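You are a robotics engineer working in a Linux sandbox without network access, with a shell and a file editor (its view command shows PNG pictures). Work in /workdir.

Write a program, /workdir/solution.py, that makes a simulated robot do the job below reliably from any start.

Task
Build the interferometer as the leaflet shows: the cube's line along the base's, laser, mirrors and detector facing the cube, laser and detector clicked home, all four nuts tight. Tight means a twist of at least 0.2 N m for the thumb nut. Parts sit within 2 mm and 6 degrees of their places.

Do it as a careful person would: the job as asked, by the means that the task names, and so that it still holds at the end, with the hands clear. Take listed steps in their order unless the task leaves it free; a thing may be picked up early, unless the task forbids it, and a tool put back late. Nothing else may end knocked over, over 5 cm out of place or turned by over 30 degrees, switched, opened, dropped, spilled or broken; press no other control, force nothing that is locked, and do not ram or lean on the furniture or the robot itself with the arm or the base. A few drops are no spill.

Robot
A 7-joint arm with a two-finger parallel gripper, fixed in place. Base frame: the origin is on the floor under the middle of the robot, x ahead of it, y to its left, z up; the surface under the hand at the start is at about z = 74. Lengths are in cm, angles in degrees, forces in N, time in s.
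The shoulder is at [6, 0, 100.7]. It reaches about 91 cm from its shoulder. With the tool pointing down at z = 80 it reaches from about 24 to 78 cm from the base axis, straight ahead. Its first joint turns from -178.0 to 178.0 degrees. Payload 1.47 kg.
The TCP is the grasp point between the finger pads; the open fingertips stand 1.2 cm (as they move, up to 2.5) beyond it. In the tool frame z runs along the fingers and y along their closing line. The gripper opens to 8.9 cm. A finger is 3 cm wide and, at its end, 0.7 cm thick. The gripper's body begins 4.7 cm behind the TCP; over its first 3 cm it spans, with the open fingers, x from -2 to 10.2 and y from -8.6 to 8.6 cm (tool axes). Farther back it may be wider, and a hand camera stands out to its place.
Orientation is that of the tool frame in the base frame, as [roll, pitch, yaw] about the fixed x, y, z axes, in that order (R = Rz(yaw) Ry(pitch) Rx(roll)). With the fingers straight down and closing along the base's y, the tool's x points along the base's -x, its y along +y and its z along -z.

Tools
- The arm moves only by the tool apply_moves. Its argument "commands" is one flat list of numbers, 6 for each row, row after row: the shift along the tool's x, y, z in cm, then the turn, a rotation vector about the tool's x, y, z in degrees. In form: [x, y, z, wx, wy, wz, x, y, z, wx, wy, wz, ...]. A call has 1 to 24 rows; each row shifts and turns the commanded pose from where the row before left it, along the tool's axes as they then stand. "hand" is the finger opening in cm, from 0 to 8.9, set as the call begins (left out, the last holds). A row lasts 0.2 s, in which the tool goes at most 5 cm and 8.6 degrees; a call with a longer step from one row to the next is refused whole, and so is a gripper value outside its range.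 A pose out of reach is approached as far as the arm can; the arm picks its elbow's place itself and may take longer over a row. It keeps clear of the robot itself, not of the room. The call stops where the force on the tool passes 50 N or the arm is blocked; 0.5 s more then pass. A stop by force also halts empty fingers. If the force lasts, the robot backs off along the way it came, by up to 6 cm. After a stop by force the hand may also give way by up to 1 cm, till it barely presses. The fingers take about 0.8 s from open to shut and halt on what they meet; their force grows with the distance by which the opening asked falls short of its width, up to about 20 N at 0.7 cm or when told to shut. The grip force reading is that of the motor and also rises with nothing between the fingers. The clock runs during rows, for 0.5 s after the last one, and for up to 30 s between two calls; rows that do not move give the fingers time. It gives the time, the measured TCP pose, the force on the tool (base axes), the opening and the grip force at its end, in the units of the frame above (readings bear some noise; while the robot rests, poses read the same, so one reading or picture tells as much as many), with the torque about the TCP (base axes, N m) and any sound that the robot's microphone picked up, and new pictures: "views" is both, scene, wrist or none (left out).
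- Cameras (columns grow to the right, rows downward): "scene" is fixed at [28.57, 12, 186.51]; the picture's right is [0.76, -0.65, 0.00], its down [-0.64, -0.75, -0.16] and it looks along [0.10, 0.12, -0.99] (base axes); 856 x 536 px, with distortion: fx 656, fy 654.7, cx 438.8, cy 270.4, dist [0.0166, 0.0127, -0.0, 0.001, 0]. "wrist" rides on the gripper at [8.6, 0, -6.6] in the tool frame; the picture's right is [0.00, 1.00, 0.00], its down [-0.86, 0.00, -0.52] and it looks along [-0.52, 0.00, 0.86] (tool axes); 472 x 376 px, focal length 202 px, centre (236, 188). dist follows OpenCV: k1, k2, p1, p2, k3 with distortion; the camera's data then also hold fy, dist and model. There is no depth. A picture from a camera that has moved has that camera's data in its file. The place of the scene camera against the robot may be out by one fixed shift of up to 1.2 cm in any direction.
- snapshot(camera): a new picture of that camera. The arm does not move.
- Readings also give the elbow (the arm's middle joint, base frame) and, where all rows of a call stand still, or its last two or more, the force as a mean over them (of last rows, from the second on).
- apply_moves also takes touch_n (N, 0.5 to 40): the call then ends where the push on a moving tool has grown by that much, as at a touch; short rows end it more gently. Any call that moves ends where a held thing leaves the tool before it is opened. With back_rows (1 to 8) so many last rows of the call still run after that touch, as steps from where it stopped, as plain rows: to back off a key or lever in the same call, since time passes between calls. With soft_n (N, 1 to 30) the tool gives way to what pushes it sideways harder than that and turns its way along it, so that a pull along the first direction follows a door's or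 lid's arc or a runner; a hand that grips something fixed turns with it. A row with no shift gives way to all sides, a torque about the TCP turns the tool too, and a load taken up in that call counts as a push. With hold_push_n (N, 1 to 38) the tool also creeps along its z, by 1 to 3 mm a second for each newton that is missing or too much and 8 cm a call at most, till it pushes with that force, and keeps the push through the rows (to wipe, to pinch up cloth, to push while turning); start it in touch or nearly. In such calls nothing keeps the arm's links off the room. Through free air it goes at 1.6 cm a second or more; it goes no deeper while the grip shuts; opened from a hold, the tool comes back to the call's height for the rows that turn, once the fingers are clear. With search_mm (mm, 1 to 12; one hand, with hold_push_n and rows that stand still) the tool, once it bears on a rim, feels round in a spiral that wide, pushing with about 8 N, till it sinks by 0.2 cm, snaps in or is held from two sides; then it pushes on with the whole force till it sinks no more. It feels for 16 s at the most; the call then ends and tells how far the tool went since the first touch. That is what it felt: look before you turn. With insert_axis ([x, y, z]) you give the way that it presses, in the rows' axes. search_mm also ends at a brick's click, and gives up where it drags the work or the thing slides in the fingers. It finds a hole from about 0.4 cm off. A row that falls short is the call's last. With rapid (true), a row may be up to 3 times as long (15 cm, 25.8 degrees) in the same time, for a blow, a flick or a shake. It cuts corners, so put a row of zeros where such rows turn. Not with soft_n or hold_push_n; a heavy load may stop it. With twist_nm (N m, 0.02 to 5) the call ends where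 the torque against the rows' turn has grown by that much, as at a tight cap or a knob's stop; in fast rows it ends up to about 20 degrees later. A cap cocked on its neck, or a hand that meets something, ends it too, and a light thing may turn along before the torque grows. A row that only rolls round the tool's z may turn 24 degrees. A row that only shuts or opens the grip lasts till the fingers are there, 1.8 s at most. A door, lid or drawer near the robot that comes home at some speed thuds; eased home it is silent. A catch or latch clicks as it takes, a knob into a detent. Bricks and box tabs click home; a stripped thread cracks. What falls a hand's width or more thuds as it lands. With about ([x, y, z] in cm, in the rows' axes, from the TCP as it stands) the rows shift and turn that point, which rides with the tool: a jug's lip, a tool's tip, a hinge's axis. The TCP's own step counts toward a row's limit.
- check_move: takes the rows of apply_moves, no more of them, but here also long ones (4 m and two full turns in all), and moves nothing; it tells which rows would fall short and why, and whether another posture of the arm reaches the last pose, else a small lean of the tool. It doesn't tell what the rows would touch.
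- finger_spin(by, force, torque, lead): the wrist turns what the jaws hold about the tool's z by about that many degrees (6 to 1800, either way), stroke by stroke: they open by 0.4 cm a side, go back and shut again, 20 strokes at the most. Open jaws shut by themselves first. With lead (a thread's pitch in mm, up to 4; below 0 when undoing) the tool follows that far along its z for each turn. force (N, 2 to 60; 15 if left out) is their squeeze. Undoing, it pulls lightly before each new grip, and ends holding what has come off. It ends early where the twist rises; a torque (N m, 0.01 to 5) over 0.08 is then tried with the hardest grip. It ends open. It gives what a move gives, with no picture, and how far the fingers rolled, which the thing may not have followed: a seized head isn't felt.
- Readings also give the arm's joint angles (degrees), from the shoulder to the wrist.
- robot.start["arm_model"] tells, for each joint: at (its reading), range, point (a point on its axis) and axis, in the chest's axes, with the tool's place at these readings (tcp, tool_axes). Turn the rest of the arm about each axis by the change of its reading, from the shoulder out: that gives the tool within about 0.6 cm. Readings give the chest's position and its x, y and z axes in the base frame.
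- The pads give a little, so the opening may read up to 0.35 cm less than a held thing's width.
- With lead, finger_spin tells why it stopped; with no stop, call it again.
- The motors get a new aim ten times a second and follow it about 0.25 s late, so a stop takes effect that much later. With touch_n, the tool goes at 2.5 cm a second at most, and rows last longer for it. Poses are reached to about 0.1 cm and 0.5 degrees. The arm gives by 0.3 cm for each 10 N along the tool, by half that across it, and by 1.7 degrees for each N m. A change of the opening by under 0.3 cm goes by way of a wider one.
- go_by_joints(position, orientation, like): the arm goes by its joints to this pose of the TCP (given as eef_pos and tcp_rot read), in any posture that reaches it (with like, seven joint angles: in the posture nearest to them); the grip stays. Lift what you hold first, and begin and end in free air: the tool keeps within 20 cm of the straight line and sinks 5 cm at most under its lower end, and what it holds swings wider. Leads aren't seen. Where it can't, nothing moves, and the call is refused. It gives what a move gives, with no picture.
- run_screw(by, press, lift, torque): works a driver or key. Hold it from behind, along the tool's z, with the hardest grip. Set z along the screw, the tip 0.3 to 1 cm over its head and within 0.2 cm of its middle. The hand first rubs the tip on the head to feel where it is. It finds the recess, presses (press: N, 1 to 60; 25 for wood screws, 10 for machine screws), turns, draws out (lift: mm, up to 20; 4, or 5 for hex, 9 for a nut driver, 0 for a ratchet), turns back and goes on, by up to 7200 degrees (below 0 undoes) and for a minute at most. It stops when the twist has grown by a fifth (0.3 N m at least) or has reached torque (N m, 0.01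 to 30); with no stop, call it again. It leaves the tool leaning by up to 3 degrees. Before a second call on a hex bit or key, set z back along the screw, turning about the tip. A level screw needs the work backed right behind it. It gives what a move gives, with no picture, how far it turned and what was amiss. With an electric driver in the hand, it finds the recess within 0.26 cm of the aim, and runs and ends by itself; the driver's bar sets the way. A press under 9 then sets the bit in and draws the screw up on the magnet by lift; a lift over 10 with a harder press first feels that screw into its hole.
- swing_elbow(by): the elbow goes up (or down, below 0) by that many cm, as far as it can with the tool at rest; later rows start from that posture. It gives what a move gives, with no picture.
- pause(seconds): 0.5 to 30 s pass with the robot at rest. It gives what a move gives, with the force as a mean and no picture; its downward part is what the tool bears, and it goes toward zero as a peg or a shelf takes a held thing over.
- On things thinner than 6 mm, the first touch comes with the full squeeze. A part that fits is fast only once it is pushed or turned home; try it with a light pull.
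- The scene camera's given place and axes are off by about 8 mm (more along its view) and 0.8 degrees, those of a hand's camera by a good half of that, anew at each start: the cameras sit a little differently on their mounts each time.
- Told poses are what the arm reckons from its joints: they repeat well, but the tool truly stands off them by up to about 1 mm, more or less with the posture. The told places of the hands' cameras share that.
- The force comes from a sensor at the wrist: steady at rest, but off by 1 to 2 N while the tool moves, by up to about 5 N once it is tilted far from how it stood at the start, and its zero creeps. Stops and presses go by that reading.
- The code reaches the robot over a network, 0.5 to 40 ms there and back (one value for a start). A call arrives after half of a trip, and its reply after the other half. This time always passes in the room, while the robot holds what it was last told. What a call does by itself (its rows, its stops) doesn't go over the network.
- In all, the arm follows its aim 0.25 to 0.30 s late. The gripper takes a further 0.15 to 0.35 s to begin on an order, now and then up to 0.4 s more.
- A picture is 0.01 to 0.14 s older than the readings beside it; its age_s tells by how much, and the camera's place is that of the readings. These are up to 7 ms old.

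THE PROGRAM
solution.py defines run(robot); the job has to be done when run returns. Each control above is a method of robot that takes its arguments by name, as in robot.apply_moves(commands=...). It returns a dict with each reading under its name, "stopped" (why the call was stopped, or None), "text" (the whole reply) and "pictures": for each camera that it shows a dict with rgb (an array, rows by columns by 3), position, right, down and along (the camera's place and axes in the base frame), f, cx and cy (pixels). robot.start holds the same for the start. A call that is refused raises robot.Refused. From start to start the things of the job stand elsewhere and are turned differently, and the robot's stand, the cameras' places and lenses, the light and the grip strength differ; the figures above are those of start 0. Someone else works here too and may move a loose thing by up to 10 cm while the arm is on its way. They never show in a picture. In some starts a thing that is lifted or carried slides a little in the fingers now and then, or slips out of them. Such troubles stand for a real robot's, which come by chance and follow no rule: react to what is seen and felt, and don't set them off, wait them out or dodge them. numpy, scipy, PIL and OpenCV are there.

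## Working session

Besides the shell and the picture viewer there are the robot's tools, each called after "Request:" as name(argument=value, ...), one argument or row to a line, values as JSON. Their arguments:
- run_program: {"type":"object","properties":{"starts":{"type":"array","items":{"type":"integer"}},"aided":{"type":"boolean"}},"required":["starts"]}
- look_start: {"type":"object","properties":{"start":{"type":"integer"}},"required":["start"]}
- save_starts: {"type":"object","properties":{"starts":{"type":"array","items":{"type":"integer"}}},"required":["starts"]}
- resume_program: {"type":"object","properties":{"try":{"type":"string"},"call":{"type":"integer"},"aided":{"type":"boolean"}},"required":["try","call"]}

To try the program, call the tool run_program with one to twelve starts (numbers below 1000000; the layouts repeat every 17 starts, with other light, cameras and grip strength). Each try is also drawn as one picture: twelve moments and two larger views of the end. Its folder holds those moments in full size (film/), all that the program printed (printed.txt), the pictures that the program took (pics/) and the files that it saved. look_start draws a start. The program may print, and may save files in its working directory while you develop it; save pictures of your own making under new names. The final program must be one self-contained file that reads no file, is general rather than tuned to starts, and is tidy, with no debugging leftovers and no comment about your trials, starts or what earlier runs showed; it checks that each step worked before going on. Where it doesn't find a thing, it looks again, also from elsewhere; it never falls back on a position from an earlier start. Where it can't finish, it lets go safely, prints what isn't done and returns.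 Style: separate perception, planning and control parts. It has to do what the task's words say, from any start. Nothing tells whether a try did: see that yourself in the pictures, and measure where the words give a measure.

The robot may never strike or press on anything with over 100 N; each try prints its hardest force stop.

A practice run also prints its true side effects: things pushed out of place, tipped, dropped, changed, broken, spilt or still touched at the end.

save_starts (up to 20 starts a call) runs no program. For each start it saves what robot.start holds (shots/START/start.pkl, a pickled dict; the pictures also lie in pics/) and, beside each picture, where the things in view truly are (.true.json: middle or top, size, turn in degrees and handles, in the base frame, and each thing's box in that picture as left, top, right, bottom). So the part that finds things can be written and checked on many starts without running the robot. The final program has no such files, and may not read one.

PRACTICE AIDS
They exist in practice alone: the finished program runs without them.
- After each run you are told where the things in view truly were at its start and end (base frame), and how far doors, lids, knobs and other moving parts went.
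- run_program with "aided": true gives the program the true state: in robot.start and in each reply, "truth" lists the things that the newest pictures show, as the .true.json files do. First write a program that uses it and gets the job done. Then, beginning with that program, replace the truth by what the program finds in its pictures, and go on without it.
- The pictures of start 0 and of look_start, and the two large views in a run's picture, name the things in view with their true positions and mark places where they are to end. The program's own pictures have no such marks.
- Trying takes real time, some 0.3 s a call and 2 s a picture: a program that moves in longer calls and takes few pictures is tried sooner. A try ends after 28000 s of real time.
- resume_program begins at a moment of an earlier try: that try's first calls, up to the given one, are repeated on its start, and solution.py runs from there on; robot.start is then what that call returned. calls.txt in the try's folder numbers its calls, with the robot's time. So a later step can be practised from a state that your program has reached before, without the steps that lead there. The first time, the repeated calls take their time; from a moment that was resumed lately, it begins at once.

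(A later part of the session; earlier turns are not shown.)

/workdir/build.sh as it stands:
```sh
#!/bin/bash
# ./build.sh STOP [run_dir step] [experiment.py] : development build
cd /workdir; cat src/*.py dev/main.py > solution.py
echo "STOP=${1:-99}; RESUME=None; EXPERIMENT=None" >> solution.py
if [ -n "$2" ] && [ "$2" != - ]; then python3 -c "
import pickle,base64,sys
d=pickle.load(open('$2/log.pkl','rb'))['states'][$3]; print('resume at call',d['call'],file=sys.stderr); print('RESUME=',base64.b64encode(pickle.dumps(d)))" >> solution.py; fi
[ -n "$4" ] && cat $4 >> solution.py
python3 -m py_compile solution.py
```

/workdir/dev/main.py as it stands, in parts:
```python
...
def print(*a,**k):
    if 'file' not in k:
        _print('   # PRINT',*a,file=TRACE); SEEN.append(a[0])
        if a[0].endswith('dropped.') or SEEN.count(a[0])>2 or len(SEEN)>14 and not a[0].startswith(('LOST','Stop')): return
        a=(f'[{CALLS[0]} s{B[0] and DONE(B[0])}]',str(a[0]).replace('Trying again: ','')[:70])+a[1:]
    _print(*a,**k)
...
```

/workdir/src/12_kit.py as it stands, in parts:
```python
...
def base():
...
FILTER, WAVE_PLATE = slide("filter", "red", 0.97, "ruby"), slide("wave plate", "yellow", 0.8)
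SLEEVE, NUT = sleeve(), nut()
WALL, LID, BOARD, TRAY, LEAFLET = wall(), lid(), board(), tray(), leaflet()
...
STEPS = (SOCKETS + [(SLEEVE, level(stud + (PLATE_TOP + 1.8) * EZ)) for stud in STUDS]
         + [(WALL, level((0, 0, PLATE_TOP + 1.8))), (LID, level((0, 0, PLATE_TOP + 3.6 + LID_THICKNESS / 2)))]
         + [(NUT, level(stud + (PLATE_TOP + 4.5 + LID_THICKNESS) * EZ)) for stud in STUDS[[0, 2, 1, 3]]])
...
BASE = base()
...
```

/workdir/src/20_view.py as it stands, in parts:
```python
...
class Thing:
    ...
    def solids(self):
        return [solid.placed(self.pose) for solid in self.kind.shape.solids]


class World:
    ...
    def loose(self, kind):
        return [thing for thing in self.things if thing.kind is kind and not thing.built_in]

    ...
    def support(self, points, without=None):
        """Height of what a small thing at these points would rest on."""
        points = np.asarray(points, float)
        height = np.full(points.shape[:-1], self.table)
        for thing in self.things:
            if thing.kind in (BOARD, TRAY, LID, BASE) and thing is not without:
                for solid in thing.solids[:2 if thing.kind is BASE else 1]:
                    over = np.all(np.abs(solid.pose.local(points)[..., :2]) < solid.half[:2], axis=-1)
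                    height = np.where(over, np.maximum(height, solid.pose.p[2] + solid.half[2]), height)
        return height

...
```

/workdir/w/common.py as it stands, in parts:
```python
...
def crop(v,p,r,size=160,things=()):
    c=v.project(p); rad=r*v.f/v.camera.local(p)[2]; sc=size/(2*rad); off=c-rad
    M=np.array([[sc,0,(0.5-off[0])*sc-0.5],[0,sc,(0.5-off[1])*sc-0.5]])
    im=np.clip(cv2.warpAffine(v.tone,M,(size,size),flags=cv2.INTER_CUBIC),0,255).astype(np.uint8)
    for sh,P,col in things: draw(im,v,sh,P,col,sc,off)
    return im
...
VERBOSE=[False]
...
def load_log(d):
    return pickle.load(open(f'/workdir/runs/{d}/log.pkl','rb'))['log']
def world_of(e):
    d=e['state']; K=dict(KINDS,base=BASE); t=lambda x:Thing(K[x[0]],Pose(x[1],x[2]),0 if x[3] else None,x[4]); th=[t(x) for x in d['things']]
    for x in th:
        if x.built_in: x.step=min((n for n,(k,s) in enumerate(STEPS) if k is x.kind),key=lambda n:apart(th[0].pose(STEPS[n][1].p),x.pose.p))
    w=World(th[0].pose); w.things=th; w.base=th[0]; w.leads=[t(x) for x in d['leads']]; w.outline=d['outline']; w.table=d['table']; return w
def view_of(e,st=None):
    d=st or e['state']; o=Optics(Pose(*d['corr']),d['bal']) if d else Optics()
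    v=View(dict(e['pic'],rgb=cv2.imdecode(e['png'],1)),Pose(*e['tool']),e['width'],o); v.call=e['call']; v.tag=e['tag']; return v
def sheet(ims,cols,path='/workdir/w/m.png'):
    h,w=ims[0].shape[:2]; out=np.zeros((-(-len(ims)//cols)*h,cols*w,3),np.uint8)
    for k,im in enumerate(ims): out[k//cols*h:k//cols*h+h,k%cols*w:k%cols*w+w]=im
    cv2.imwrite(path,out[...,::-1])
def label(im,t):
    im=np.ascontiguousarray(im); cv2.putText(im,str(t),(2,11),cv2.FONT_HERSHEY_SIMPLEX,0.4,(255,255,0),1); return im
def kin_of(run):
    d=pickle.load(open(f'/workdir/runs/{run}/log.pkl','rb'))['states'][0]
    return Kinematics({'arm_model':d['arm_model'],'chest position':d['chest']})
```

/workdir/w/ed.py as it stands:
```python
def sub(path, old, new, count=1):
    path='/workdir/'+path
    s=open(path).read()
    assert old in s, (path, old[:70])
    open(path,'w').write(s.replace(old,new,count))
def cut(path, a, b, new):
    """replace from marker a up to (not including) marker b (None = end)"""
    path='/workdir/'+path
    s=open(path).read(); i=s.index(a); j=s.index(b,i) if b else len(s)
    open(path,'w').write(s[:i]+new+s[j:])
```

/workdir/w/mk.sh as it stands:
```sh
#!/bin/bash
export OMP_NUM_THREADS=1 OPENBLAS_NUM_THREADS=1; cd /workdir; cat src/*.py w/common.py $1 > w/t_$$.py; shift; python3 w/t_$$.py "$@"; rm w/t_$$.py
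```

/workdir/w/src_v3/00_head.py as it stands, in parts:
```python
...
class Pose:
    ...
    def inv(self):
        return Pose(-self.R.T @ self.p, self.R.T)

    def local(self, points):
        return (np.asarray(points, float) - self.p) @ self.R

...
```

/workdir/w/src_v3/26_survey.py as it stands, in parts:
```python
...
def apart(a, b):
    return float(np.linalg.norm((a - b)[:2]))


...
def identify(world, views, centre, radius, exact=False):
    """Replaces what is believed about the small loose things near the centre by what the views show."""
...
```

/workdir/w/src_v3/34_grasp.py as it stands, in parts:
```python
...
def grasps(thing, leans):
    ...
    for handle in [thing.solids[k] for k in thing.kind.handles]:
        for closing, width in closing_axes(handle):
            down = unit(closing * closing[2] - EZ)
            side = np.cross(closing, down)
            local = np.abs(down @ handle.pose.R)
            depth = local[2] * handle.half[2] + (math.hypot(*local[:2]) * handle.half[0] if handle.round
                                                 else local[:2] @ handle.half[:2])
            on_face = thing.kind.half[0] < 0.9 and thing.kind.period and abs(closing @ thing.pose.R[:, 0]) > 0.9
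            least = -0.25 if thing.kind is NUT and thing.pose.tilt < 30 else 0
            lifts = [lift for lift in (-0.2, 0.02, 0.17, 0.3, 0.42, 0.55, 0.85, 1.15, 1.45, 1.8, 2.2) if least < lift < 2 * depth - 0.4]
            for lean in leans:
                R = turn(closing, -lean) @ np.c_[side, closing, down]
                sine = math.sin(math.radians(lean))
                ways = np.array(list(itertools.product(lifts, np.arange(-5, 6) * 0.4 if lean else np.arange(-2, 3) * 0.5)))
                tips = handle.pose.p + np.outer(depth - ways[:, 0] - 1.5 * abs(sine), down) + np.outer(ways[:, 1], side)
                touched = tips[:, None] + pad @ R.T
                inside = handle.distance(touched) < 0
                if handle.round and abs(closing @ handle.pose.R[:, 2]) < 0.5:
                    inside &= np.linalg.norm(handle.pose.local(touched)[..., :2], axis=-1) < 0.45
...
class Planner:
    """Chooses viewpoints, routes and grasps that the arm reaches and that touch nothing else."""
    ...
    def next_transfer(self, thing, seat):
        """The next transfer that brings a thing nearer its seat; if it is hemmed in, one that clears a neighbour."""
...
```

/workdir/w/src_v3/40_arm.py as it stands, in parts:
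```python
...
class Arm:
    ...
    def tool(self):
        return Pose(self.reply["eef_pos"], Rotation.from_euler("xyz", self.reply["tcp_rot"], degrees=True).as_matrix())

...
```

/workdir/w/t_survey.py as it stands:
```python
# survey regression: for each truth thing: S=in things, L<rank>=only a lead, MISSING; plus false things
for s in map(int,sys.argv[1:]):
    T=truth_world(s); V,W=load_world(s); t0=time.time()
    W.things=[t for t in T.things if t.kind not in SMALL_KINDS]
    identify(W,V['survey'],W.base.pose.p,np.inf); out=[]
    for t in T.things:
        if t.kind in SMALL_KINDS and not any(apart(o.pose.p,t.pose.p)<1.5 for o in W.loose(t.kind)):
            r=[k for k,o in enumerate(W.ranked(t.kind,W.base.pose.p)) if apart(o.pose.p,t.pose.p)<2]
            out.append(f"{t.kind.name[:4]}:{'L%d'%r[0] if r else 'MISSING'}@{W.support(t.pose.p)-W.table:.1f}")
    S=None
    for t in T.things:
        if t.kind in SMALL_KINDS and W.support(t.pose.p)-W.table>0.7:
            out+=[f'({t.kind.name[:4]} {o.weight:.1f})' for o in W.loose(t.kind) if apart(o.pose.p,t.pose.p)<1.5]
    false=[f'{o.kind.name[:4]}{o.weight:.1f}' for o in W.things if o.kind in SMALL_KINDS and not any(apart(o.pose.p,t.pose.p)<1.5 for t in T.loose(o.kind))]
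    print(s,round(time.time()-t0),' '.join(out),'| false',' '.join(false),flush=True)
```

```bash
cd /workdir && PYTHONPATH=w python3 - <<'E'
from ed import *
sub('src/20_view.py','thing.solids[:2 if thing.kind is BASE else 1]','thing.solids[:2 if thing.kind in (BASE, LID) else 1]')
E
cat > w/a1.py <<'E'
VERBOSE[0]=True
L=load_log('020_start119'); E=[e for e in L if 1362<e['call']<=1368]; W=world_of(E[-1]); pt=W.base.pose((0,0,4.5)); V=[view_of(e) for e in E]
identify(W,V,pt,14)
th=min(W.loose(NUT),key=lambda t:apart(t.pose.p,pt)); P=Planner(kin_of('020_start119'),W); t=P.next_transfer(th,STEPS[18][1]); print(t.final,t.grasp.tool.p)
L=load_log('020_start121'); e=[e for e in L if 'inspect' in e['tag']][-3:]; W=world_of(L[-1]); th=W.loose(WAVE_PLATE)[0]
print(W.base.pose.local(th.pose.p),th.pose.tilt,(W.base.pose.inv()@th.pose).R)
sheet([label(crop(view_of(x),th.pose.p,5,300,[(WAVE_PLATE.shape,th.pose,(255,0,0))]),x['call']) for x in e],3)
E
w/mk.sh w/a1.py
```

```text
match nut [-0.35  0.11  6.8 ] t0 q0.69 e0.63 w9.91 ['nut 9.71', 'nut 2.25'] False
match nut [-4.48  1.88  4.6 ] t0 q1.01 e0.39 w8.50 [] False
True [0.   0.   1.84]
[-11.08   5.62  -0.01] 90.00002949749316 [[-0.    0.23 -0.97]
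 [-0.    0.97  0.23]
 [ 1.    0.   -0.  ]]
```

View /workdir/w/m.png

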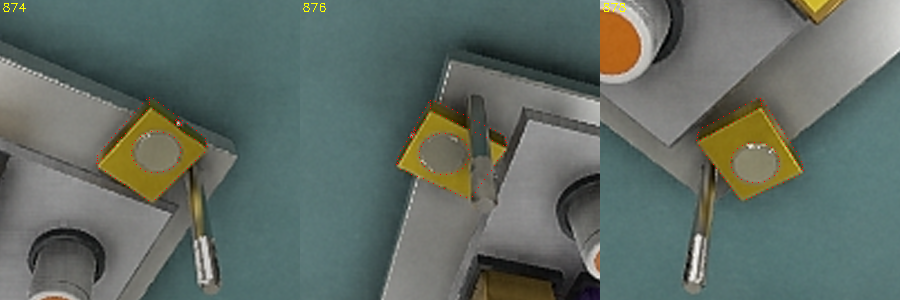

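```bash
cd /workdir && PYTHONPATH=w python3 - <<'E'
from ed import *
sub('src/34_grasp.py','''            least = -0.25 if thing.kind is NUT and thing.pose.tilt < 30 else 0
            lifts = [lift for lift in (-0.2, 0.02, 0.17, 0.3, 0.42, 0.55, 0.85, 1.15, 1.45, 1.8, 2.2) if least < lift < 2 * depth - 0.4]
''','''            standing = thing.pose.tilt < 30
            least, most = -0.25 if standing and thing.kind is NUT else 0, 2 * depth - (0.4 if standing else 0.24)
            lifts = [lift for lift in (-0.2, 0.02, 0.17, 0.3, 0.42, 0.55, 0.85, 1.15, 1.45, 1.8, 2.2) if least < lift < most]
''')
E
cat > w/a1.py <<'E'
L=load_log('020_start121'); W=world_of(L[-1]); th=W.loose(WAVE_PLATE)[0]; P=Planner(kin_of('020_start121'),W)
for _ in range(4):
    t0=time.time(); t=P.next_transfer(th,STEPS[9][1]); print(t.thing.kind.name,t.final,round(t.origin.tilt),'->',round(t.goal.tilt),'lean',round(180-(t.origin@t.grasp.tool).tilt),t.grasp.width,t.grasp.opening,t.grasp.merit,round(time.time()-t0)); t.thing.pose=t.goal
    if t.final: break
E
w/mk.sh w/a1.py; cat w/t_plan.py
```

```text
wave plate False 90 -> 90 lean 0 2.8 3.8 0.23282008380598984 7
wave plate False 90 -> 0 lean 62 2.4 3.4 -2.4571923294744353 0
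wave plate True 0 -> 0 lean 0 2.4 3.4 1.2766629547010935 0
for s in map(int,sys.argv[1:]):
    W=truth_world(s); P=Planner(Kinematics(load(s)[3]['start']),W); out=[]; t0=time.time()
    for n,(kind,seat) in enumerate(STEPS):
        for it in range(4):
            if not W.loose(kind): out.append('NONE '+kind.name); break
            th=min(W.loose(kind),key=lambda t:t.pose.tilt) if it==0 else th; t=time.time()
            try: tr=P.next_transfer(th,seat)
            except Trouble as e: out.append('FAIL '+kind.name+str(W.base.pose.local(th.pose.p).round(0))); W.things.remove(th); break
            tool=tr.thing.pose@tr.grasp.tool; ln=180-tool.tilt; ar=obstacles(W,tr.thing); g=P.room(tr.grasp,tr.thing.pose,ar)[ar.top>tr.thing.pose.p[2]-tr.thing.kind.rest_height(tr.thing.pose.R)+0.25].min()
            if not tr.final or ln>20 or g<0.3 or tr.grasp.merit<0.3 or time.time()-t>5: out.append(f'{tr.thing.kind.name[:4]} {tr.thing.pose.tilt:.0f}>{tr.goal.tilt:.0f} l{ln:.0f} m{tr.grasp.merit:.1f} {time.time()-t:.0f}s')
            tr.thing.pose=tr.goal
            if tr.final: th.step=n; break
        else: out.append('LOOP '+kind.name)
    print(s,round(time.time()-t0),' | '.join(out),flush=True)
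```

```bash
cd /workdir; (w/mk.sh w/t_plan.py 0 2 3 4 6 10 > w/o1.txt 2>&1 &) ; w/mk.sh w/t_survey.py 0 2 5 8 12 | cut -c1-200; sleep 20; cut -c1-250 w/o1.txt; ./build.sh 99 "" "" dev/exp_drop2.py; rm -rf w/src_v4; cp -r src w/src_v4
```

```text
0 6 (wave 3.8) (lase 13.2) | false 
2 6 (wave 4.3) | false slee1.1
5 6  | false 
8 6 wave:L1@0.0 cart:L0@0.0 | false slee8.3 nut3.0
12 6 (cube 3.5) (dete 2.7) | false 
0 28 mirr 79>0 l55 m-1.8 1s | mirr 83>90 l15 m0.2 5s | mirr 90>0 l36 m-0.7 0s | cart 90>90 l0 m1.7 7s | cart 90>0 l30 m-1.3 0s | filt 90>90 l0 m0.4 4s | filt 90>0 l36 m-2.2 0s | nut 0>0 l24 m-0.5 2s
2 11 dete 0>0 l24 m-1.8 1s | nut 0>0 l12 m-0.2 2s
3 8 
```

Request:
run_program(
  starts=[127,136,138,140,142,143,146,147,148,150,151,152],
)

```text
start 127: the program ran to its end; ended at 3317 s after 1433 calls; force stops 0; side effects: none; picture: runs/021_start127/film.png
truly, at the start (base frame, cm): beam splitter cube middle [27.7, 34.6, 75.1], turned 75.0 degrees; aperture slide middle [24.7, 23.7, 75.4], turned -22.0 degrees; lens slide middle [26.6, 19.1, 75.4], turned 157.0 degrees; mirror mount middle [37.8, 38.5, 75.4], turned -163.0 degrees; mirror mount middle [62.0, 0.0, 75.4], turned -9.0 degrees; wave plate slide middle [29.8, -2.9, 75.4], turned 177.0 degrees; filter slide middle [26.6, 27.9, 74.4], turned 18.0 degrees; drying cartridge middle [31.9, 2.2, 75.3], turned 122.0 degrees; housing wall middle [61.8, 27.0, 75.8], turned 69.0 degrees; clear lid middle [57.3, -46.2, 75.3], turned 1.0 degrees; corner sleeve middle [40.0, -46.1, 76.2], turned -112.0 degrees; corner sleeve middle [36.3, -48.9, 76.2], turned 167.0 degrees; corner sleeve middle [28.0, -22.4, 75.8], turned -24.0 degrees; corner sleeve middle [30.0, -15.3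, 75.8], turned -114.0 degrees; laser module middle [33.7, -7.3, 75.3], turned 136.0 degrees; detector module middle [27.2, 2.3, 75.4], turned -40.0 degrees
truly, at the end (base frame, cm): beam splitter cube middle [46.4, -12.6, 76.9], turned -89.0 degrees; aperture slide middle [46.4, -6.0, 77.2], turned 90.0 degrees; lens slide middle [46.4, -8.6, 77.2], turned 91.0 degrees; mirror mount middle [52.4, -12.5, 77.2], turned 1.0 degrees; mirror mount middle [46.4, -17.6, 77.2], turned -90.0 degrees; wave plate slide middle [49.5, -12.6, 77.2], turned -179.0 degrees; filter slide middle [43.1, -12.6, 77.2], turned -180.0 degrees; drying cartridge middle [51.1, -4.5, 77.1], turned -94.0 degrees; housing wall middle [46.4, -10.0, 77.2], turned 90.0 degrees; clear lid middle [46.4, -10.0, 80.4], turned -90.0 degrees; corner sleeve middle [53.8, -20.7, 77.2], turned 130.0 degrees; corner sleeve middle [53.6, 0.9, 77.2], turned 113.0 degrees; corner sleeve middle [39.1, -20.9, 77.2], turned 175.0 degrees; corner sleeve middle [39.0, 0.8, 77.2], turned -55.0 degrees; laser module middle [46.3, -2.8, 77.1], turned -89.0 degrees; detector module middle [40.5, -12.6, 77.2], turned -89.0 degrees
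[59] !drop cube [-12.   1.   8.]
[105 s0] The cube is not where it was thought to be; looking over the bench aga
[142 s0] no place to look from.
[172 s0] The cube is not where it was thought to be; looking over the bench aga
[360] !drop detector [ -8. -13.  10.]
[434] !drop laser [ -3. -13.   8.]
[557 s5] the lens does not sit right.
[835 s11] a swing was broken off: the held thing left the tool; the commanded po
[935] !drop sleeve [29. -1.  9.]
[1110] !flip 0
[1222] !drop nut [24. -2.  9.]
[1350 s18] a move ended early: stopped in row 1: the held thing left the tool; th
[1432] ==== end done 20 t 3317 real 3300

start 136: the program ran to its end; ended at 3110 s after 1397 calls; force stops 0; side effects: none; picture: runs/021_start136/film.png
truly, at the start (base frame, cm): beam splitter cube middle [22.3, 58.4, 75.1], turned 139.0 degrees; aperture slide middle [8.1, 54.6, 75.4], turned 159.0 degrees; lens slide middle [15.3, 36.9, 75.4], turned -31.0 degrees; mirror mount middle [35.1, 34.1, 74.9], turned -10.0 degrees; mirror mount middle [17.9, 33.5, 74.9], turned -135.0 degrees; wave plate slide middle [26.2, 42.4, 76.2], turned -16.0 degrees; filter slide middle [34.6, 41.4, 74.4], turned -169.0 degrees; drying cartridge middle [24.6, 50.1, 75.1], turned -45.0 degrees; housing wall middle [37.5, 53.0, 75.8], turned -50.0 degrees; clear lid middle [73.0, 14.3, 75.3], turned -49.0 degrees; corner sleeve middle [32.3, 24.5, 75.8], turned -38.0 degrees; corner sleeve middle [63.1, 35.8, 75.8], turned 38.0 degrees; corner sleeve middle [55.4, 3.7, 76.2], turned -71.0 degrees; corner sleeve middle [69.7, -13.7, 75.8], turned -172.0 degrees; laser module middle [20.8, 44.9, 76.1], turned -142.0 degrees; detector module middle [39.5, 22.5, 75.4], turned -83.0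 degrees
truly, at the end (base frame, cm): beam splitter cube middle [52.4, 27.5, 76.9], turned 135.0 degrees; aperture slide middle [47.7, 32.2, 77.2], turned 135.0 degrees; lens slide middle [49.5, 30.3, 77.2], turned 135.0 degrees; mirror mount middle [55.9, 23.9, 77.2], turned -45.0 degrees; mirror mount middle [56.6, 31.7, 77.2], turned 44.0 degrees; wave plate slide middle [54.6, 29.7, 77.2], turned -135.0 degrees; filter slide middle [50.1, 25.2, 77.2], turned -135.0 degrees; drying cartridge middle [50.0, 36.5, 77.1], turned -171.0 degrees; housing wall middle [50.5, 29.4, 77.2], turned -45.0 degrees; clear lid middle [50.5, 29.4, 80.4], turned -45.0 degrees; corner sleeve middle [37.7, 31.8, 77.2], turned -46.0 degrees; corner sleeve middle [53.0, 16.6, 77.2], turned 149.0 degrees; corner sleeve middle [48.1, 42.2, 77.2], turned 95.0 degrees; corner sleeve middle [63.4, 26.8, 77.2], turned -129.0 degrees; laser module middle [45.5, 34.4, 77.1], turned -45.0 degrees; detector module middle [48.2, 23.3, 77.2], turned -45.0 degrees
[60] !drop cube [-14.   4.   8.]
[302] !drop laser [-25.  -6.   8.]
[631] !drop filter [-5. -1.  9.]
[737] !drop sleeve [ -9. -16.  10.]
[987] !flip 0
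[1043] !flip 0
[1114 s16] a swing was broken off: the fingers are empty.
[1337] !drop nut [-20.   6.   9.]
[1395] ==== end done 20 t 3110 real 3098

start 138: the program ran to its end; ended at 621 s after 318 calls; force stops 0; side effects: none; picture: runs/021_start138/film.png
truly, at the start (base frame, cm): beam splitter cube middle [4.5, 72.3, 75.1], turned 140.0 degrees; aperture slide middle [19.7, 75.5, 75.4], turned -93.0 degrees; lens slide middle [-3.6, 64.4, 75.4], turned -154.0 degrees; mirror mount middle [-4.2, 55.8, 75.4], turned 75.0 degrees; mirror mount middle [8.9, 42.1, 75.4], turned -60.0 degrees; wave plate slide middle [10.6, 60.7, 76.2], turned -134.0 degrees; filter slide middle [19.9, 37.1, 75.4], turned 116.0 degrees; drying cartridge middle [-9.0, 61.9, 75.3], turned -116.0 degrees; housing wall middle [31.5, 63.6, 75.8], turned 40.0 degrees; clear lid middle [76.8, 18.3, 75.3], turned -54.0 degrees; corner sleeve middle [33.2, 21.4, 75.8], turned 74.0 degrees; corner sleeve middle [27.6, 24.6, 75.8], turned -164.0 degrees; corner sleeve middle [46.8, 4.1, 75.8], turned -113.0 degrees; corner sleeve middle [53.8, 30.3, 75.8], turned 121.0 degrees; laser module middle [22.6, 30.6, 75.3], turned 97.0 degrees; detector module middle [25.2, 75.7, 75.4], turned 114.0 degrees
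truly, at the end (base frame, cm): beam splitter cube middle [39.5, 47.2, 77.4], turned -7.0 degrees; aperture slide middle [19.7, 75.5, 75.4], turned -93.0 degrees; lens slide middle [-3.6, 64.4, 75.4], turned -154.0 degrees; mirror mount middle [-4.2, 55.8, 75.4], turned 75.0 degrees; mirror mount middle [8.9, 42.1, 75.4], turned -60.0 degrees; wave plate slide middle [10.6, 60.7, 76.2], turned -134.0 degrees; filter slide middle [19.9, 37.1, 75.4], turned 116.0 degrees; drying cartridge middle [-9.0, 61.9, 75.3], turned -116.0 degrees; housing wall middle [31.5, 63.6, 75.8], turned 40.0 degrees; clear lid middle [76.8, 18.3, 75.3], turned -54.0 degrees; corner sleeve middle [33.2, 21.4, 75.8], turned 74.0 degrees; corner sleeve middle [27.6, 24.6, 75.8], turned -164.0 degrees; corner sleeve middle [46.8, 4.1, 75.8], turned -113.0 degrees; corner sleeve middle [53.8, 30.3, 75.8], turned 121.0 degrees; laser module middle [22.6, 30.6, 75.3], turned 97.0 degrees; detector module middle [25.2, 75.7, 75.4], turned 114.0 degrees
[61] !drop cube [-9.  4. 10.]
[127 s0] The cube is not where it was thought to be; looking over the bench aga
[215 s0] The cube is not where it was thought to be; looking over the bench aga
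[317 s0] LOST the cube was not found
[318] ==== end done 0 t 621 real 1467

start 140: the program ran to its end; ended at 647 s after 334 calls; force stops 0; side effects: none; picture: runs/021_start140/film.png
truly, at the start (base frame, cm): beam splitter cube middle [45.1, 12.5, 75.1], turned 125.0 degrees; aperture slide middle [39.8, 23.3, 75.4], turned -11.0 degrees; lens slide middle [39.8, 35.6, 75.4], turned 135.0 degrees; mirror mount middle [60.1, 26.1, 74.9], turned 70.0 degrees; mirror mount middle [45.4, 6.3, 75.4], turned 131.0 degrees; wave plate slide middle [58.4, 48.9, 75.4], turned 90.0 degrees; filter slide middle [45.5, 49.2, 75.4], turned 4.0 degrees; drying cartridge middle [41.8, 20.9, 75.1], turned 84.0 degrees; housing wall middle [81.4, 30.7, 75.8], turned 3.0 degrees; clear lid middle [68.6, -26.7, 75.3], turned -91.0 degrees; corner sleeve middle [47.5, -7.0, 75.8], turned 67.0 degrees; corner sleeve middle [73.6, 2.3, 75.8], turned 34.0 degrees; corner sleeve middle [50.8, -32.6, 76.2], turned -121.0 degrees; corner sleeve middle [63.0, -45.3, 75.8], turned -83.0 degrees; laser module middle [52.3, 48.9, 75.3], turned -132.0 degrees; detector module middle [73.7, 7.3, 75.4], turned 37.0 degrees
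truly, at the end (base frame, cm): beam splitter cube middle [47.1, 7.6, 75.0], turned -93.0 degrees; aperture slide middle [39.8, 23.3, 75.4], turned -11.0 degrees; lens slide middle [39.8, 35.6, 75.4], turned 135.0 degrees; mirror mount middle [60.1, 26.1, 74.9], turned 70.0 degrees; mirror mount middle [44.6, 5.4, 75.4], turned 107.0 degrees; wave plate slide middle [58.4, 48.9, 75.4], turned 90.0 degrees; filter slide middle [45.5, 49.2, 75.4], turned 4.0 degrees; drying cartridge middle [41.8, 20.9, 75.1], turned 84.0 degrees; housing wall middle [81.4, 30.7, 75.8], turned 3.0 degrees; clear lid middle [68.6, -26.7, 75.3], turned -91.0 degrees; corner sleeve middle [47.5, -7.0, 75.8], turned 67.0 degrees; corner sleeve middle [73.6, 2.3, 75.8], turned 34.0 degrees; corner sleeve middle [50.8, -32.6, 76.2], turned -121.0 degrees; corner sleeve middle [63.0, -45.3, 75.8], turned -83.0 degrees; laser module middle [52.3, 48.9, 75.3], turned -132.0 degrees; detector module middle [73.7, 7.3, 75.4], turned 37.0 degrees
[60] !drop cube [ -9. -11.   9.]
[131 s0] The cube is not where it was thought to be; looking over the bench aga
[218 s0] The cube is not where it was thought to be; looking over the bench aga
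[333 s0] LOST the cube was not found
[334] ==== end done 0 t 647 real 1491

start 142: the simulator could not run this start; take another

start 143: the program ran to its end; ended at 2672 s after 1342 calls; force stops 0; side effects: ifm nut on the floor; ifm nut on the floor; picture: runs/021_start143/film.png
truly, at the start (base frame, cm): beam splitter cube middle [11.2, 69.9, 75.1], turned 112.0 degrees; aperture slide middle [38.0, 28.5, 75.4], turned -71.0 degrees; lens slide middle [13.7, 63.9, 75.4], turned 176.0 degrees; mirror mount middle [29.7, 66.2, 75.4], turned -74.0 degrees; mirror mount middle [28.4, 48.6, 76.2], turned -25.0 degrees; wave plate slide middle [42.6, 31.8, 75.4], turned -154.0 degrees; filter slide middle [9.6, 56.4, 75.4], turned -86.0 degrees; drying cartridge middle [19.8, 45.9, 75.3], turned -54.0 degrees; housing wall middle [44.2, 72.9, 75.8], turned -157.0 degrees; clear lid middle [76.6, 23.7, 75.3], turned -47.0 degrees; corner sleeve middle [46.9, 18.5, 75.8], turned -131.0 degrees; corner sleeve middle [48.4, 24.7, 75.8], turned 177.0 degrees; corner sleeve middle [50.6, 17.1, 75.8], turned 125.0 degrees; corner sleeve middle [60.8, 21.5, 76.2], turned 82.0 degrees; laser module middle [23.5, 41.6, 75.3], turned -5.0 degrees; detector module middle [28.2, 37.1, 75.4], turned 4.0 degrees
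truly, at the end (base frame, cm): beam splitter cube middle [55.9, 38.1, 76.9], turned -45.0 degrees; aperture slide middle [51.2, 42.8, 77.2], turned -45.0 degrees; lens slide middle [53.1, 40.9, 77.2], turned -45.0 degrees; mirror mount middle [59.5, 34.6, 77.2], turned -45.0 degrees; mirror mount middle [60.2, 42.4, 77.2], turned 45.0 degrees; wave plate slide middle [58.1, 40.3, 77.2], turned 45.0 degrees; filter slide middle [53.6, 35.8, 77.2], turned -135.0 degrees; drying cartridge middle [53.5, 47.2, 77.1], turned 142.0 degrees; housing wall middle [54.1, 40.0, 77.2], turned 135.0 degrees; clear lid middle [54.1, 40.0, 80.4], turned -45.0 degrees; corner sleeve middle [51.6, 52.7, 77.2], turned -111.0 degrees; corner sleeve middle [41.2, 42.4, 77.2], turned -131.0 degrees; corner sleeve middle [66.9, 37.5, 77.2], turned 40.0 degrees; corner sleeve middle [56.6, 27.2, 77.2], turned 96.0 degrees; laser module middle [49.0, 45.0, 77.1], turned -45.0 degrees; detector module middle [51.7, 33.9, 77.2], turned -45.0 degrees
[202] !drop laser [-21. -16.   9.]
[345] !drop aperture [-3. -8. 10.]
[531] !drop wave plate [ -2. -13.   9.]
[743] !drop sleeve [  7. -10.  10.]
[886] !flip 0
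[919] !flip 0
[962 s16] a swing was broken off: the held thing left the tool; the commanded po
[1139] !drop nut [  8. -14.  10.]
[1233 s18] The nut is not where it was thought to be; looking over the bench agai
[1269 s18] The nut is not where it was thought to be; looking over the bench agai
[1339 s18] LOST the nut was not found
[1340] ==== end done 18 t 2672 real 2683

start 146: the program ran to its end; ended at 775 s after 427 calls; force stops 0; side effects: none; picture: runs/021_start146/film.png
truly, at the start (base frame, cm): beam splitter cube middle [34.5, 27.6, 75.1], turned 65.0 degrees; aperture slide middle [1.4, 52.6, 74.4], turned -139.0 degrees; lens slide middle [46.1, 54.6, 75.4], turned 151.0 degrees; mirror mount middle [9.7, 40.8, 75.4], turned 130.0 degrees; mirror mount middle [22.8, 34.2, 75.4], turned 34.0 degrees; wave plate slide middle [39.4, 16.6, 75.4], turned 30.0 degrees; filter slide middle [0.3, 58.3, 75.4], turned -7.0 degrees; drying cartridge middle [34.0, 15.5, 75.3], turned -173.0 degrees; housing wall middle [28.1, 64.4, 75.8], turned -52.0 degrees; clear lid middle [71.5, 18.7, 75.3], turned -45.0 degrees; corner sleeve middle [61.1, 37.8, 75.8], turned 136.0 degrees; corner sleeve middle [53.8, -5.5, 75.8], turned -70.0 degrees; corner sleeve middle [41.1, 21.4, 75.8], turned -123.0 degrees; corner sleeve middle [60.1, 28.1, 75.8], turned -63.0 degrees; laser module middle [28.2, 32.0, 75.3], turned -123.0 degrees; detector module middle [18.7, 74.6, 75.4], turned -41.0 degrees
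truly, at the end (base frame, cm): beam splitter cube middle [45.3, 34.6, 76.9], turned -45.0 degrees; aperture slide middle [1.4, 52.6, 74.4], turned -139.0 degrees; lens slide middle [46.1, 54.6, 75.4], turned 151.0 degrees; mirror mount middle [48.8, 31.1, 77.2], turned -45.0 degrees; mirror mount middle [49.6, 38.8, 77.2], turned 45.0 degrees; wave plate slide middle [39.4, 16.6, 75.4], turned 30.0 degrees; filter slide middle [0.3, 58.3, 75.4], turned -7.0 degrees; drying cartridge middle [34.0, 15.5, 75.3], turned -173.0 degrees; housing wall middle [28.1, 64.4, 75.8], turned -52.0 degrees; clear lid middle [71.5, 18.7, 75.3], turned -45.0 degrees; corner sleeve middle [61.1, 37.8, 75.8], turned 136.0 degrees; corner sleeve middle [53.8, -5.5, 75.8], turned -70.0 degrees; corner sleeve middle [41.1, 21.4, 75.8], turned -123.0 degrees; corner sleeve middle [60.1, 28.1, 75.8], turned -63.0 degrees; laser module middle [28.0, 31.9, 75.3], turned -119.0 degrees; detector module middle [53.5, 24.2, 75.4], turned 124.0 degrees
[107] !drop mirror [-5. -7.  9.]
[242] !drop mirror [  1. -15.   8.]
[349] !drop detector [-14.   9.  11.]
[425 s3] Skipping a view: no clear way for the arm.
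[425 s3] Skipping a view: no clear way for the arm.
[425 s3] no picture could be taken.
[425 s3] no picture could be taken.
[425 s3] LOST the detector could not be built in
[426] ==== end done 3 t 775 real 1496

start 147: the program ran to its end; ended at 1182 s after 641 calls; force stops 0; side effects: none; picture: runs/021_start147/film.png
truly, at the start (base frame, cm): beam splitter cube middle [13.3, 45.6, 75.1], turned 102.0 degrees; aperture slide middle [40.3, 42.6, 74.4], turned 158.0 degrees; lens slide middle [35.8, 25.7, 75.4], turned 38.0 degrees; mirror mount middle [33.3, 31.1, 75.4], turned 178.0 degrees; mirror mount middle [69.5, 40.3, 75.4], turned -125.0 degrees; wave plate slide middle [41.4, 15.6, 75.4], turned 53.0 degrees; filter slide middle [43.2, 54.1, 75.4], turned -70.0 degrees; drying cartridge middle [38.2, 28.4, 75.3], turned 125.0 degrees; housing wall middle [29.1, 65.4, 75.8], turned -54.0 degrees; clear lid middle [85.1, 21.4, 75.3], turned -129.0 degrees; corner sleeve middle [50.7, 16.6, 75.8], turned 163.0 degrees; corner sleeve middle [75.2, -11.1, 75.8], turned 163.0 degrees; corner sleeve middle [62.6, -7.2, 75.8], turned -21.0 degrees; corner sleeve middle [72.0, 6.1, 76.2], turned -27.0 degrees; laser module middle [38.1, 22.5, 75.3], turned -136.0 degrees; detector module middle [48.1, 48.5, 75.4], turned 105.0 degrees
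truly, at the end (base frame, cm): beam splitter cube middle [55.9, 31.0, 76.9], turned 135.0 degrees; aperture slide middle [51.2, 35.7, 77.2], turned -45.0 degrees; lens slide middle [53.1, 33.8, 77.2], turned -45.0 degrees; mirror mount middle [60.2, 35.3, 77.2], turned 45.0 degrees; mirror mount middle [59.5, 27.5, 77.2], turned -44.0 degrees; wave plate slide middle [41.4, 15.6, 75.4], turned 53.0 degrees; filter slide middle [43.2, 54.1, 75.4], turned -70.0 degrees; drying cartridge middle [49.8, 37.4, 79.7], turned 101.0 degrees; housing wall middle [29.1, 65.4, 75.8], turned -54.0 degrees; clear lid middle [85.1, 21.4, 75.3], turned -129.0 degrees; corner sleeve middle [50.7, 16.6, 75.8], turned 163.0 degrees; corner sleeve middle [75.2, -11.1, 75.8], turned 163.0 degrees; corner sleeve middle [62.6, -7.2, 75.8], turned -21.0 degrees; corner sleeve middle [72.0, 6.1, 76.2], turned -27.0 degrees; laser module middle [49.0, 38.0, 77.1], turned -45.0 degrees; detector module middle [51.8, 26.9, 77.3], turned -46.0 degrees
[372] !drop cartridge [-7. -3. 10.]
[441 s7] The cartridge is not where it was thought to be; looking over the benc
[529 s7] The cartridge is not where it was thought to be; looking over the benc
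[640 s7] LOST the cartridge was not found
[641] ==== end done 7 t 1182 real 1846

start 148: the program ran to its end; ended at 1320 s after 658 calls; force stops 0; side effects: none; picture: runs/021_start148/film.png
truly, at the start (base frame, cm): beam splitter cube middle [20.8, 44.4, 75.9], turned 120.0 degrees; aperture slide middle [29.3, 29.4, 75.4], turned -22.0 degrees; lens slide middle [45.2, 51.2, 75.4], turned -33.0 degrees; mirror mount middle [28.7, 22.8, 75.4], turned 128.0 degrees; mirror mount middle [31.4, 43.3, 74.9], turned -83.0 degrees; wave plate slide middle [11.0, 40.3, 75.4], turned 82.0 degrees; filter slide middle [20.0, 27.8, 75.4], turned 58.0 degrees; drying cartridge middle [6.6, 62.1, 75.3], turned -37.0 degrees; housing wall middle [31.8, 56.6, 75.8], turned -45.0 degrees; clear lid middle [86.2, 18.5, 75.3], turned 56.0 degrees; corner sleeve middle [64.2, 29.4, 75.8], turned -139.0 degrees; corner sleeve middle [42.3, 18.7, 75.8], turned -30.0 degrees; corner sleeve middle [69.8, 24.9, 75.8], turned 20.0 degrees; corner sleeve middle [59.1, 10.4, 76.2], turned -53.0 degrees; laser module middle [17.7, 31.9, 75.3], turned 76.0 degrees; detector module middle [23.1, 40.3, 76.2], turned -70.0 degrees
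truly, at the end (base frame, cm): beam splitter cube middle [48.8, 31.1, 76.9], turned 135.0 degrees; lens slide middle [60.4, 42.1, 75.1], turned 32.0 degrees; mirror mount middle [52.4, 27.5, 77.2], turned -45.0 degrees; mirror mount middle [53.1, 35.3, 77.2], turned 45.0 degrees; wave plate slide middle [11.0, 40.3, 75.4], turned 82.0 degrees; drying cartridge middle [6.6, 62.1, 75.3], turned -37.0 degrees; housing wall middle [31.8, 56.6, 75.8], turned -45.0 degrees; clear lid middle [86.2, 18.5, 75.3], turned 56.0 degrees; corner sleeve middle [64.2, 29.4, 75.8], turned -139.0 degrees; corner sleeve middle [42.3, 18.7, 75.8], turned -30.0 degrees; corner sleeve middle [69.8, 24.9, 75.8], turned 20.0 degrees; corner sleeve middle [59.1, 10.4, 76.2], turned -53.0 degrees; laser module middle [41.9, 38.0, 77.2], turned -45.0 degrees; detector module middle [44.7, 26.9, 77.2], turned -45.0 degrees; thumb nut middle [59.2, -10.0, 74.7], turned -23.0 degrees; thumb nut middle [80.9, -7.6, 74.7], turned -153.0 degrees
[59] !drop cube [-18.  -5.   8.]
[128 s0] The cube is not where it was thought to be; looking over the bench aga
[319 s2] no place to look from.
[473] !drop lens [-12.  10.  11.]
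[511 s5] a swing was broken off: the held thing left the tool; the commanded po
[536 s5] The lens is not where it was thought to be; looking over the bench aga
[575 s5] the fingers met something on their way to the lens.
[584 s5] no way to take hold of the lens.
[590 s5] no way to take hold of the lens.
[656 s5] LOST the lens could not be built in
[657] ==== end done 5 t 1320 real 1969

start 150: the program ran to its end; ended at 3634 s after 1631 calls; force stops 0; side effects: none; picture: runs/021_start150/film.png
truly, at the start (base frame, cm): beam splitter cube middle [-0.5, 57.0, 75.1], turned 133.0 degrees; aperture slide middle [31.1, 20.7, 75.4], turned 42.0 degrees; lens slide middle [40.1, 48.9, 75.4], turned -79.0 degrees; mirror mount middle [18.1, 29.1, 75.4], turned -148.0 degrees; mirror mount middle [24.4, 27.8, 75.4], turned 12.0 degrees; wave plate slide middle [6.2, 56.4, 76.2], turned 108.0 degrees; filter slide middle [25.1, 38.6, 74.4], turned 48.0 degrees; drying cartridge middle [16.9, 70.0, 75.3], turned 133.0 degrees; housing wall middle [28.1, 61.3, 75.8], turned -47.0 degrees; clear lid middle [63.0, 19.2, 75.3], turned -45.0 degrees; corner sleeve middle [27.9, 23.9, 75.8], turned -15.0 degrees; corner sleeve middle [40.4, 15.5, 75.8], turned -48.0 degrees; corner sleeve middle [36.1, 19.2, 75.8], turned -15.0 degrees; corner sleeve middle [59.7, -4.5, 76.2], turned -173.0 degrees; laser module middle [47.6, 44.6, 75.3], turned -42.0 degrees; detector module middle [6.4, 38.8, 75.4], turned -19.0 degrees
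truly, at the end (base frame, cm): beam splitter cube middle [41.8, 31.0, 76.9], turned 135.0 degrees; aperture slide middle [37.1, 35.7, 77.2], turned 135.0 degrees; lens slide middle [38.9, 33.8, 77.2], turned 135.0 degrees; mirror mount middle [45.3, 27.5, 77.2], turned -45.0 degrees; mirror mount middle [46.0, 35.3, 77.2], turned 46.0 degrees; wave plate slide middle [43.9, 33.2, 77.2], turned 45.0 degrees; filter slide middle [39.4, 28.7, 77.2], turned 45.0 degrees; drying cartridge middle [39.4, 40.1, 77.1], turned 151.0 degrees; housing wall middle [39.8, 32.8, 77.2], turned 135.0 degrees; clear lid middle [40.0, 32.8, 80.4], turned -45.0 degrees; corner sleeve middle [27.1, 35.2, 77.2], turned -141.0 degrees; corner sleeve middle [42.4, 20.1, 77.2], turned -25.0 degrees; corner sleeve middle [52.7, 30.4, 77.2], turned -38.0 degrees; corner sleeve middle [37.3, 45.6, 77.2], turned 127.0 degrees; laser module middle [34.8, 37.9, 77.1], turned -44.0 degrees; detector module middle [37.6, 26.8, 77.2], turned -45.0 degrees
[93 s1] a swing was broken off: the held thing left the tool; the commanded po
[192 s2] The mirror is not where it was thought to be; looking over the bench a
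[338] !drop laser [-3. 13.  9.]
[428 s5] no place to look from.
[464 s6] no place to look from.
[611] !drop filter [-21.   1.   9.]
[686] !drop wave plate [-7.  4.  8.]
[932] !drop sleeve [ 9.  7. 10.]
[1034 s13] a swing was broken off: the held thing left the tool; the commanded po
[1097 s13] The sleeve is not where it was thought to be; looking over the bench a
[1242] !flip 0
[1296] !flip 0
[1408] !drop nut [-9.  9. 11.]
[1631] ==== end done 20 t 3634 real 3419

start 151: the program ran to its end; ended at 3611 s after 1423 calls; force stops 0; side effects: none; picture: runs/021_start151/film.png
truly, at the start (base frame, cm): beam splitter cube middle [11.1, 31.1, 75.1], turned -104.0 degrees; aperture slide middle [4.1, 67.3, 75.4], turned -122.0 degrees; lens slide middle [20.0, 24.3, 75.4], turned 29.0 degrees; mirror mount middle [33.7, 20.5, 75.4], turned -39.0 degrees; mirror mount middle [3.8, 40.6, 74.9], turned -130.0 degrees; wave plate slide middle [29.9, 23.3, 75.4], turned 122.0 degrees; filter slide middle [12.9, 68.2, 75.4], turned -6.0 degrees; drying cartridge middle [17.2, 27.9, 75.3], turned 104.0 degrees; housing wall middle [24.9, 55.8, 75.8], turned -49.0 degrees; clear lid middle [75.2, 15.4, 75.3], turned -130.0 degrees; corner sleeve middle [55.4, 36.5, 75.8], turned -13.0 degrees; corner sleeve middle [63.7, 0.0, 76.2], turned 95.0 degrees; corner sleeve middle [39.2, 16.5, 75.8], turned 79.0 degrees; corner sleeve middle [51.2, -7.9, 75.8], turned -24.0 degrees; laser module middle [34.5, 14.8, 75.3], turned 42.0 degrees; detector module middle [5.8, 62.4, 75.4], turned -16.0 degrees
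truly, at the end (base frame, cm): beam splitter cube middle [41.7, 31.0, 76.9], turned 135.0 degrees; aperture slide middle [37.1, 35.7, 77.2], turned -45.0 degrees; lens slide middle [38.9, 33.8, 77.2], turned 135.0 degrees; mirror mount middle [45.3, 27.5, 77.2], turned -45.0 degrees; mirror mount middle [46.0, 35.3, 77.2], turned 45.0 degrees; wave plate slide middle [43.9, 33.2, 77.2], turned -135.0 degrees; filter slide middle [39.4, 28.7, 77.2], turned -135.0 degrees; drying cartridge middle [39.3, 40.1, 77.1], turned -144.0 degrees; housing wall middle [39.9, 32.9, 77.2], turned 135.0 degrees; clear lid middle [39.9, 32.8, 80.4], turned -45.0 degrees; corner sleeve middle [42.3, 20.0, 77.2], turned -173.0 degrees; corner sleeve middle [52.7, 30.4, 77.2], turned -172.0 degrees; corner sleeve middle [27.1, 35.4, 77.2], turned -51.0 degrees; corner sleeve middle [37.4, 45.7, 77.2], turned -141.0 degrees; laser module middle [34.8, 38.0, 77.1], turned -45.0 degrees; detector module middle [37.5, 26.9, 77.2], turned -45.0 degrees
[162] !drop mirror [-14.   7.  11.]
[287 s2] the mirror is no longer where it was.
[356] !drop detector [-22.   2.  10.]
[491] !drop laser [  8. -15.   9.]
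[637 s7] a swing was broken off: the held thing left the tool; the commanded po
[958] !drop sleeve [ 4.  6. 10.]
[1138] !flip 0
[1202 s16] a move ended early: stopped in row 5: the held thing left the tool; th
[1371] !drop nut [11.  6. 11.]
[1423] ==== end done 20 t 3611 real 3586

start 152: the program ran to its end; ended at 3844 s after 1698 calls; force stops 0; side effects: none; picture: runs/021_start152/film.png
truly, at the start (base frame, cm): beam splitter cube middle [31.9, 20.7, 75.1], turned -40.0 degrees; aperture slide middle [6.0, 64.8, 75.4], turned 30.0 degrees; lens slide middle [11.5, 38.0, 75.4], turned -77.0 degrees; mirror mount middle [5.7, 46.6, 74.9], turned -114.0 degrees; mirror mount middle [18.7, 30.8, 75.4], turned -52.0 degrees; wave plate slide middle [36.9, 48.2, 75.4], turned -85.0 degrees; filter slide middle [31.5, 38.2, 75.4], turned 129.0 degrees; drying cartridge middle [28.6, 23.4, 75.3], turned -132.0 degrees; housing wall middle [36.6, 72.3, 75.8], turned -4.0 degrees; clear lid middle [72.9, 17.3, 75.3], turned -41.0 degrees; corner sleeve middle [65.2, -13.8, 75.8], turned -45.0 degrees; corner sleeve middle [56.9, -6.1, 75.8], turned 35.0 degrees; corner sleeve middle [67.0, 0.2, 76.2], turned -175.0 degrees; corner sleeve middle [51.5, 5.6, 76.2], turned 157.0 degrees; laser module middle [9.2, 55.3, 75.8], turned -90.0 degrees; detector module middle [17.2, 34.5, 75.4], turned 56.0 degrees
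truly, at the end (base frame, cm): beam splitter cube middle [48.7, 30.9, 76.9], turned 136.0 degrees; aperture slide middle [44.0, 35.4, 77.2], turned 137.0 degrees; lens slide middle [45.9, 33.6, 77.2], turned 137.0 degrees; mirror mount middle [52.9, 35.2, 77.2], turned 46.0 degrees; wave plate slide middle [50.9, 33.1, 77.2], turned 47.0 degrees; filter slide middle [46.5, 28.4, 77.2], turned 47.0 degrees; drying cartridge middle [46.1, 39.8, 77.1], turned -163.0 degrees; housing wall middle [46.9, 32.6, 77.2], turned 136.0 degrees; clear lid middle [47.0, 32.6, 80.4], turned -44.0 degrees; corner sleeve middle [34.0, 34.7, 77.2], turned -3.0 degrees; corner sleeve middle [44.1, 45.3, 77.2], turned 159.0 degrees; corner sleeve middle [59.7, 30.5, 77.2], turned -66.0 degrees; laser module middle [41.6, 37.6, 77.2], turned -43.0 degrees; detector module middle [44.7, 26.6, 77.3], turned -44.0 degrees; thumb nut middle [59.7, 30.5, 80.2], turned -162.0 degrees; thumb nut middle [44.1, 45.3, 80.2], turned -118.0 degrees
[158] !drop mirror [-18.   8.  10.]
[405] !drop laser [-28.   4.   8.]
[513 s6] a swing was broken off: the held thing left the tool; the commanded po
[622] !drop filter [-6. -4. 10.]
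[772 s10] the sleeve has slipped out.
[946] !drop sleeve [ 5.  7. 10.]
[1009 s13] The sleeve is not where it was thought to be; looking over the bench a
[1105 s14] a swing was broken off: the held thing left the tool; the commanded po
[1219] !flip 0
[1281] !flip 0
[1321 s16] a move ended early: stopped in row 1: the held thing left the tool; th
[1391] !drop nut [ 1. 13.  9.]
[1695] ==== end done 20 t 3844 real 3765
```

```bash
cd /workdir
grep -v "swing_to.*J4 [0-9]* $\|look<look" runs/021_start146/trace.txt | tail -75 | cut -c1-190 | awk '!s[$0]++' | head -60
```

```text
   # ==== step 3 detector t 767 real 1489
   # PRINT The detector is not where it was thought to be; looking over the bench again.
   # PRINT Skipping a view: no clear way for the arm.
   # PRINT Trying again: no picture could be taken.
   # ==== step 3 detector t 767 real 1490
   # ==== step 3 detector t 767 real 1491
   # ==== step 3 detector t 767 real 1492
   # PRINT LOST the detector could not be built in
426 775 glide<stand_clear<run  3 [56.27, 26.17, 84.63] e [-0.28, -0.17, 0.0] [-0.3, 0.4, -0.3] F [0.0, -0.8, 1.0] [0.14, -0.05, -0.06] w 3.31 J4 21 
   # ==== end done 3 t 775 real 1496
```

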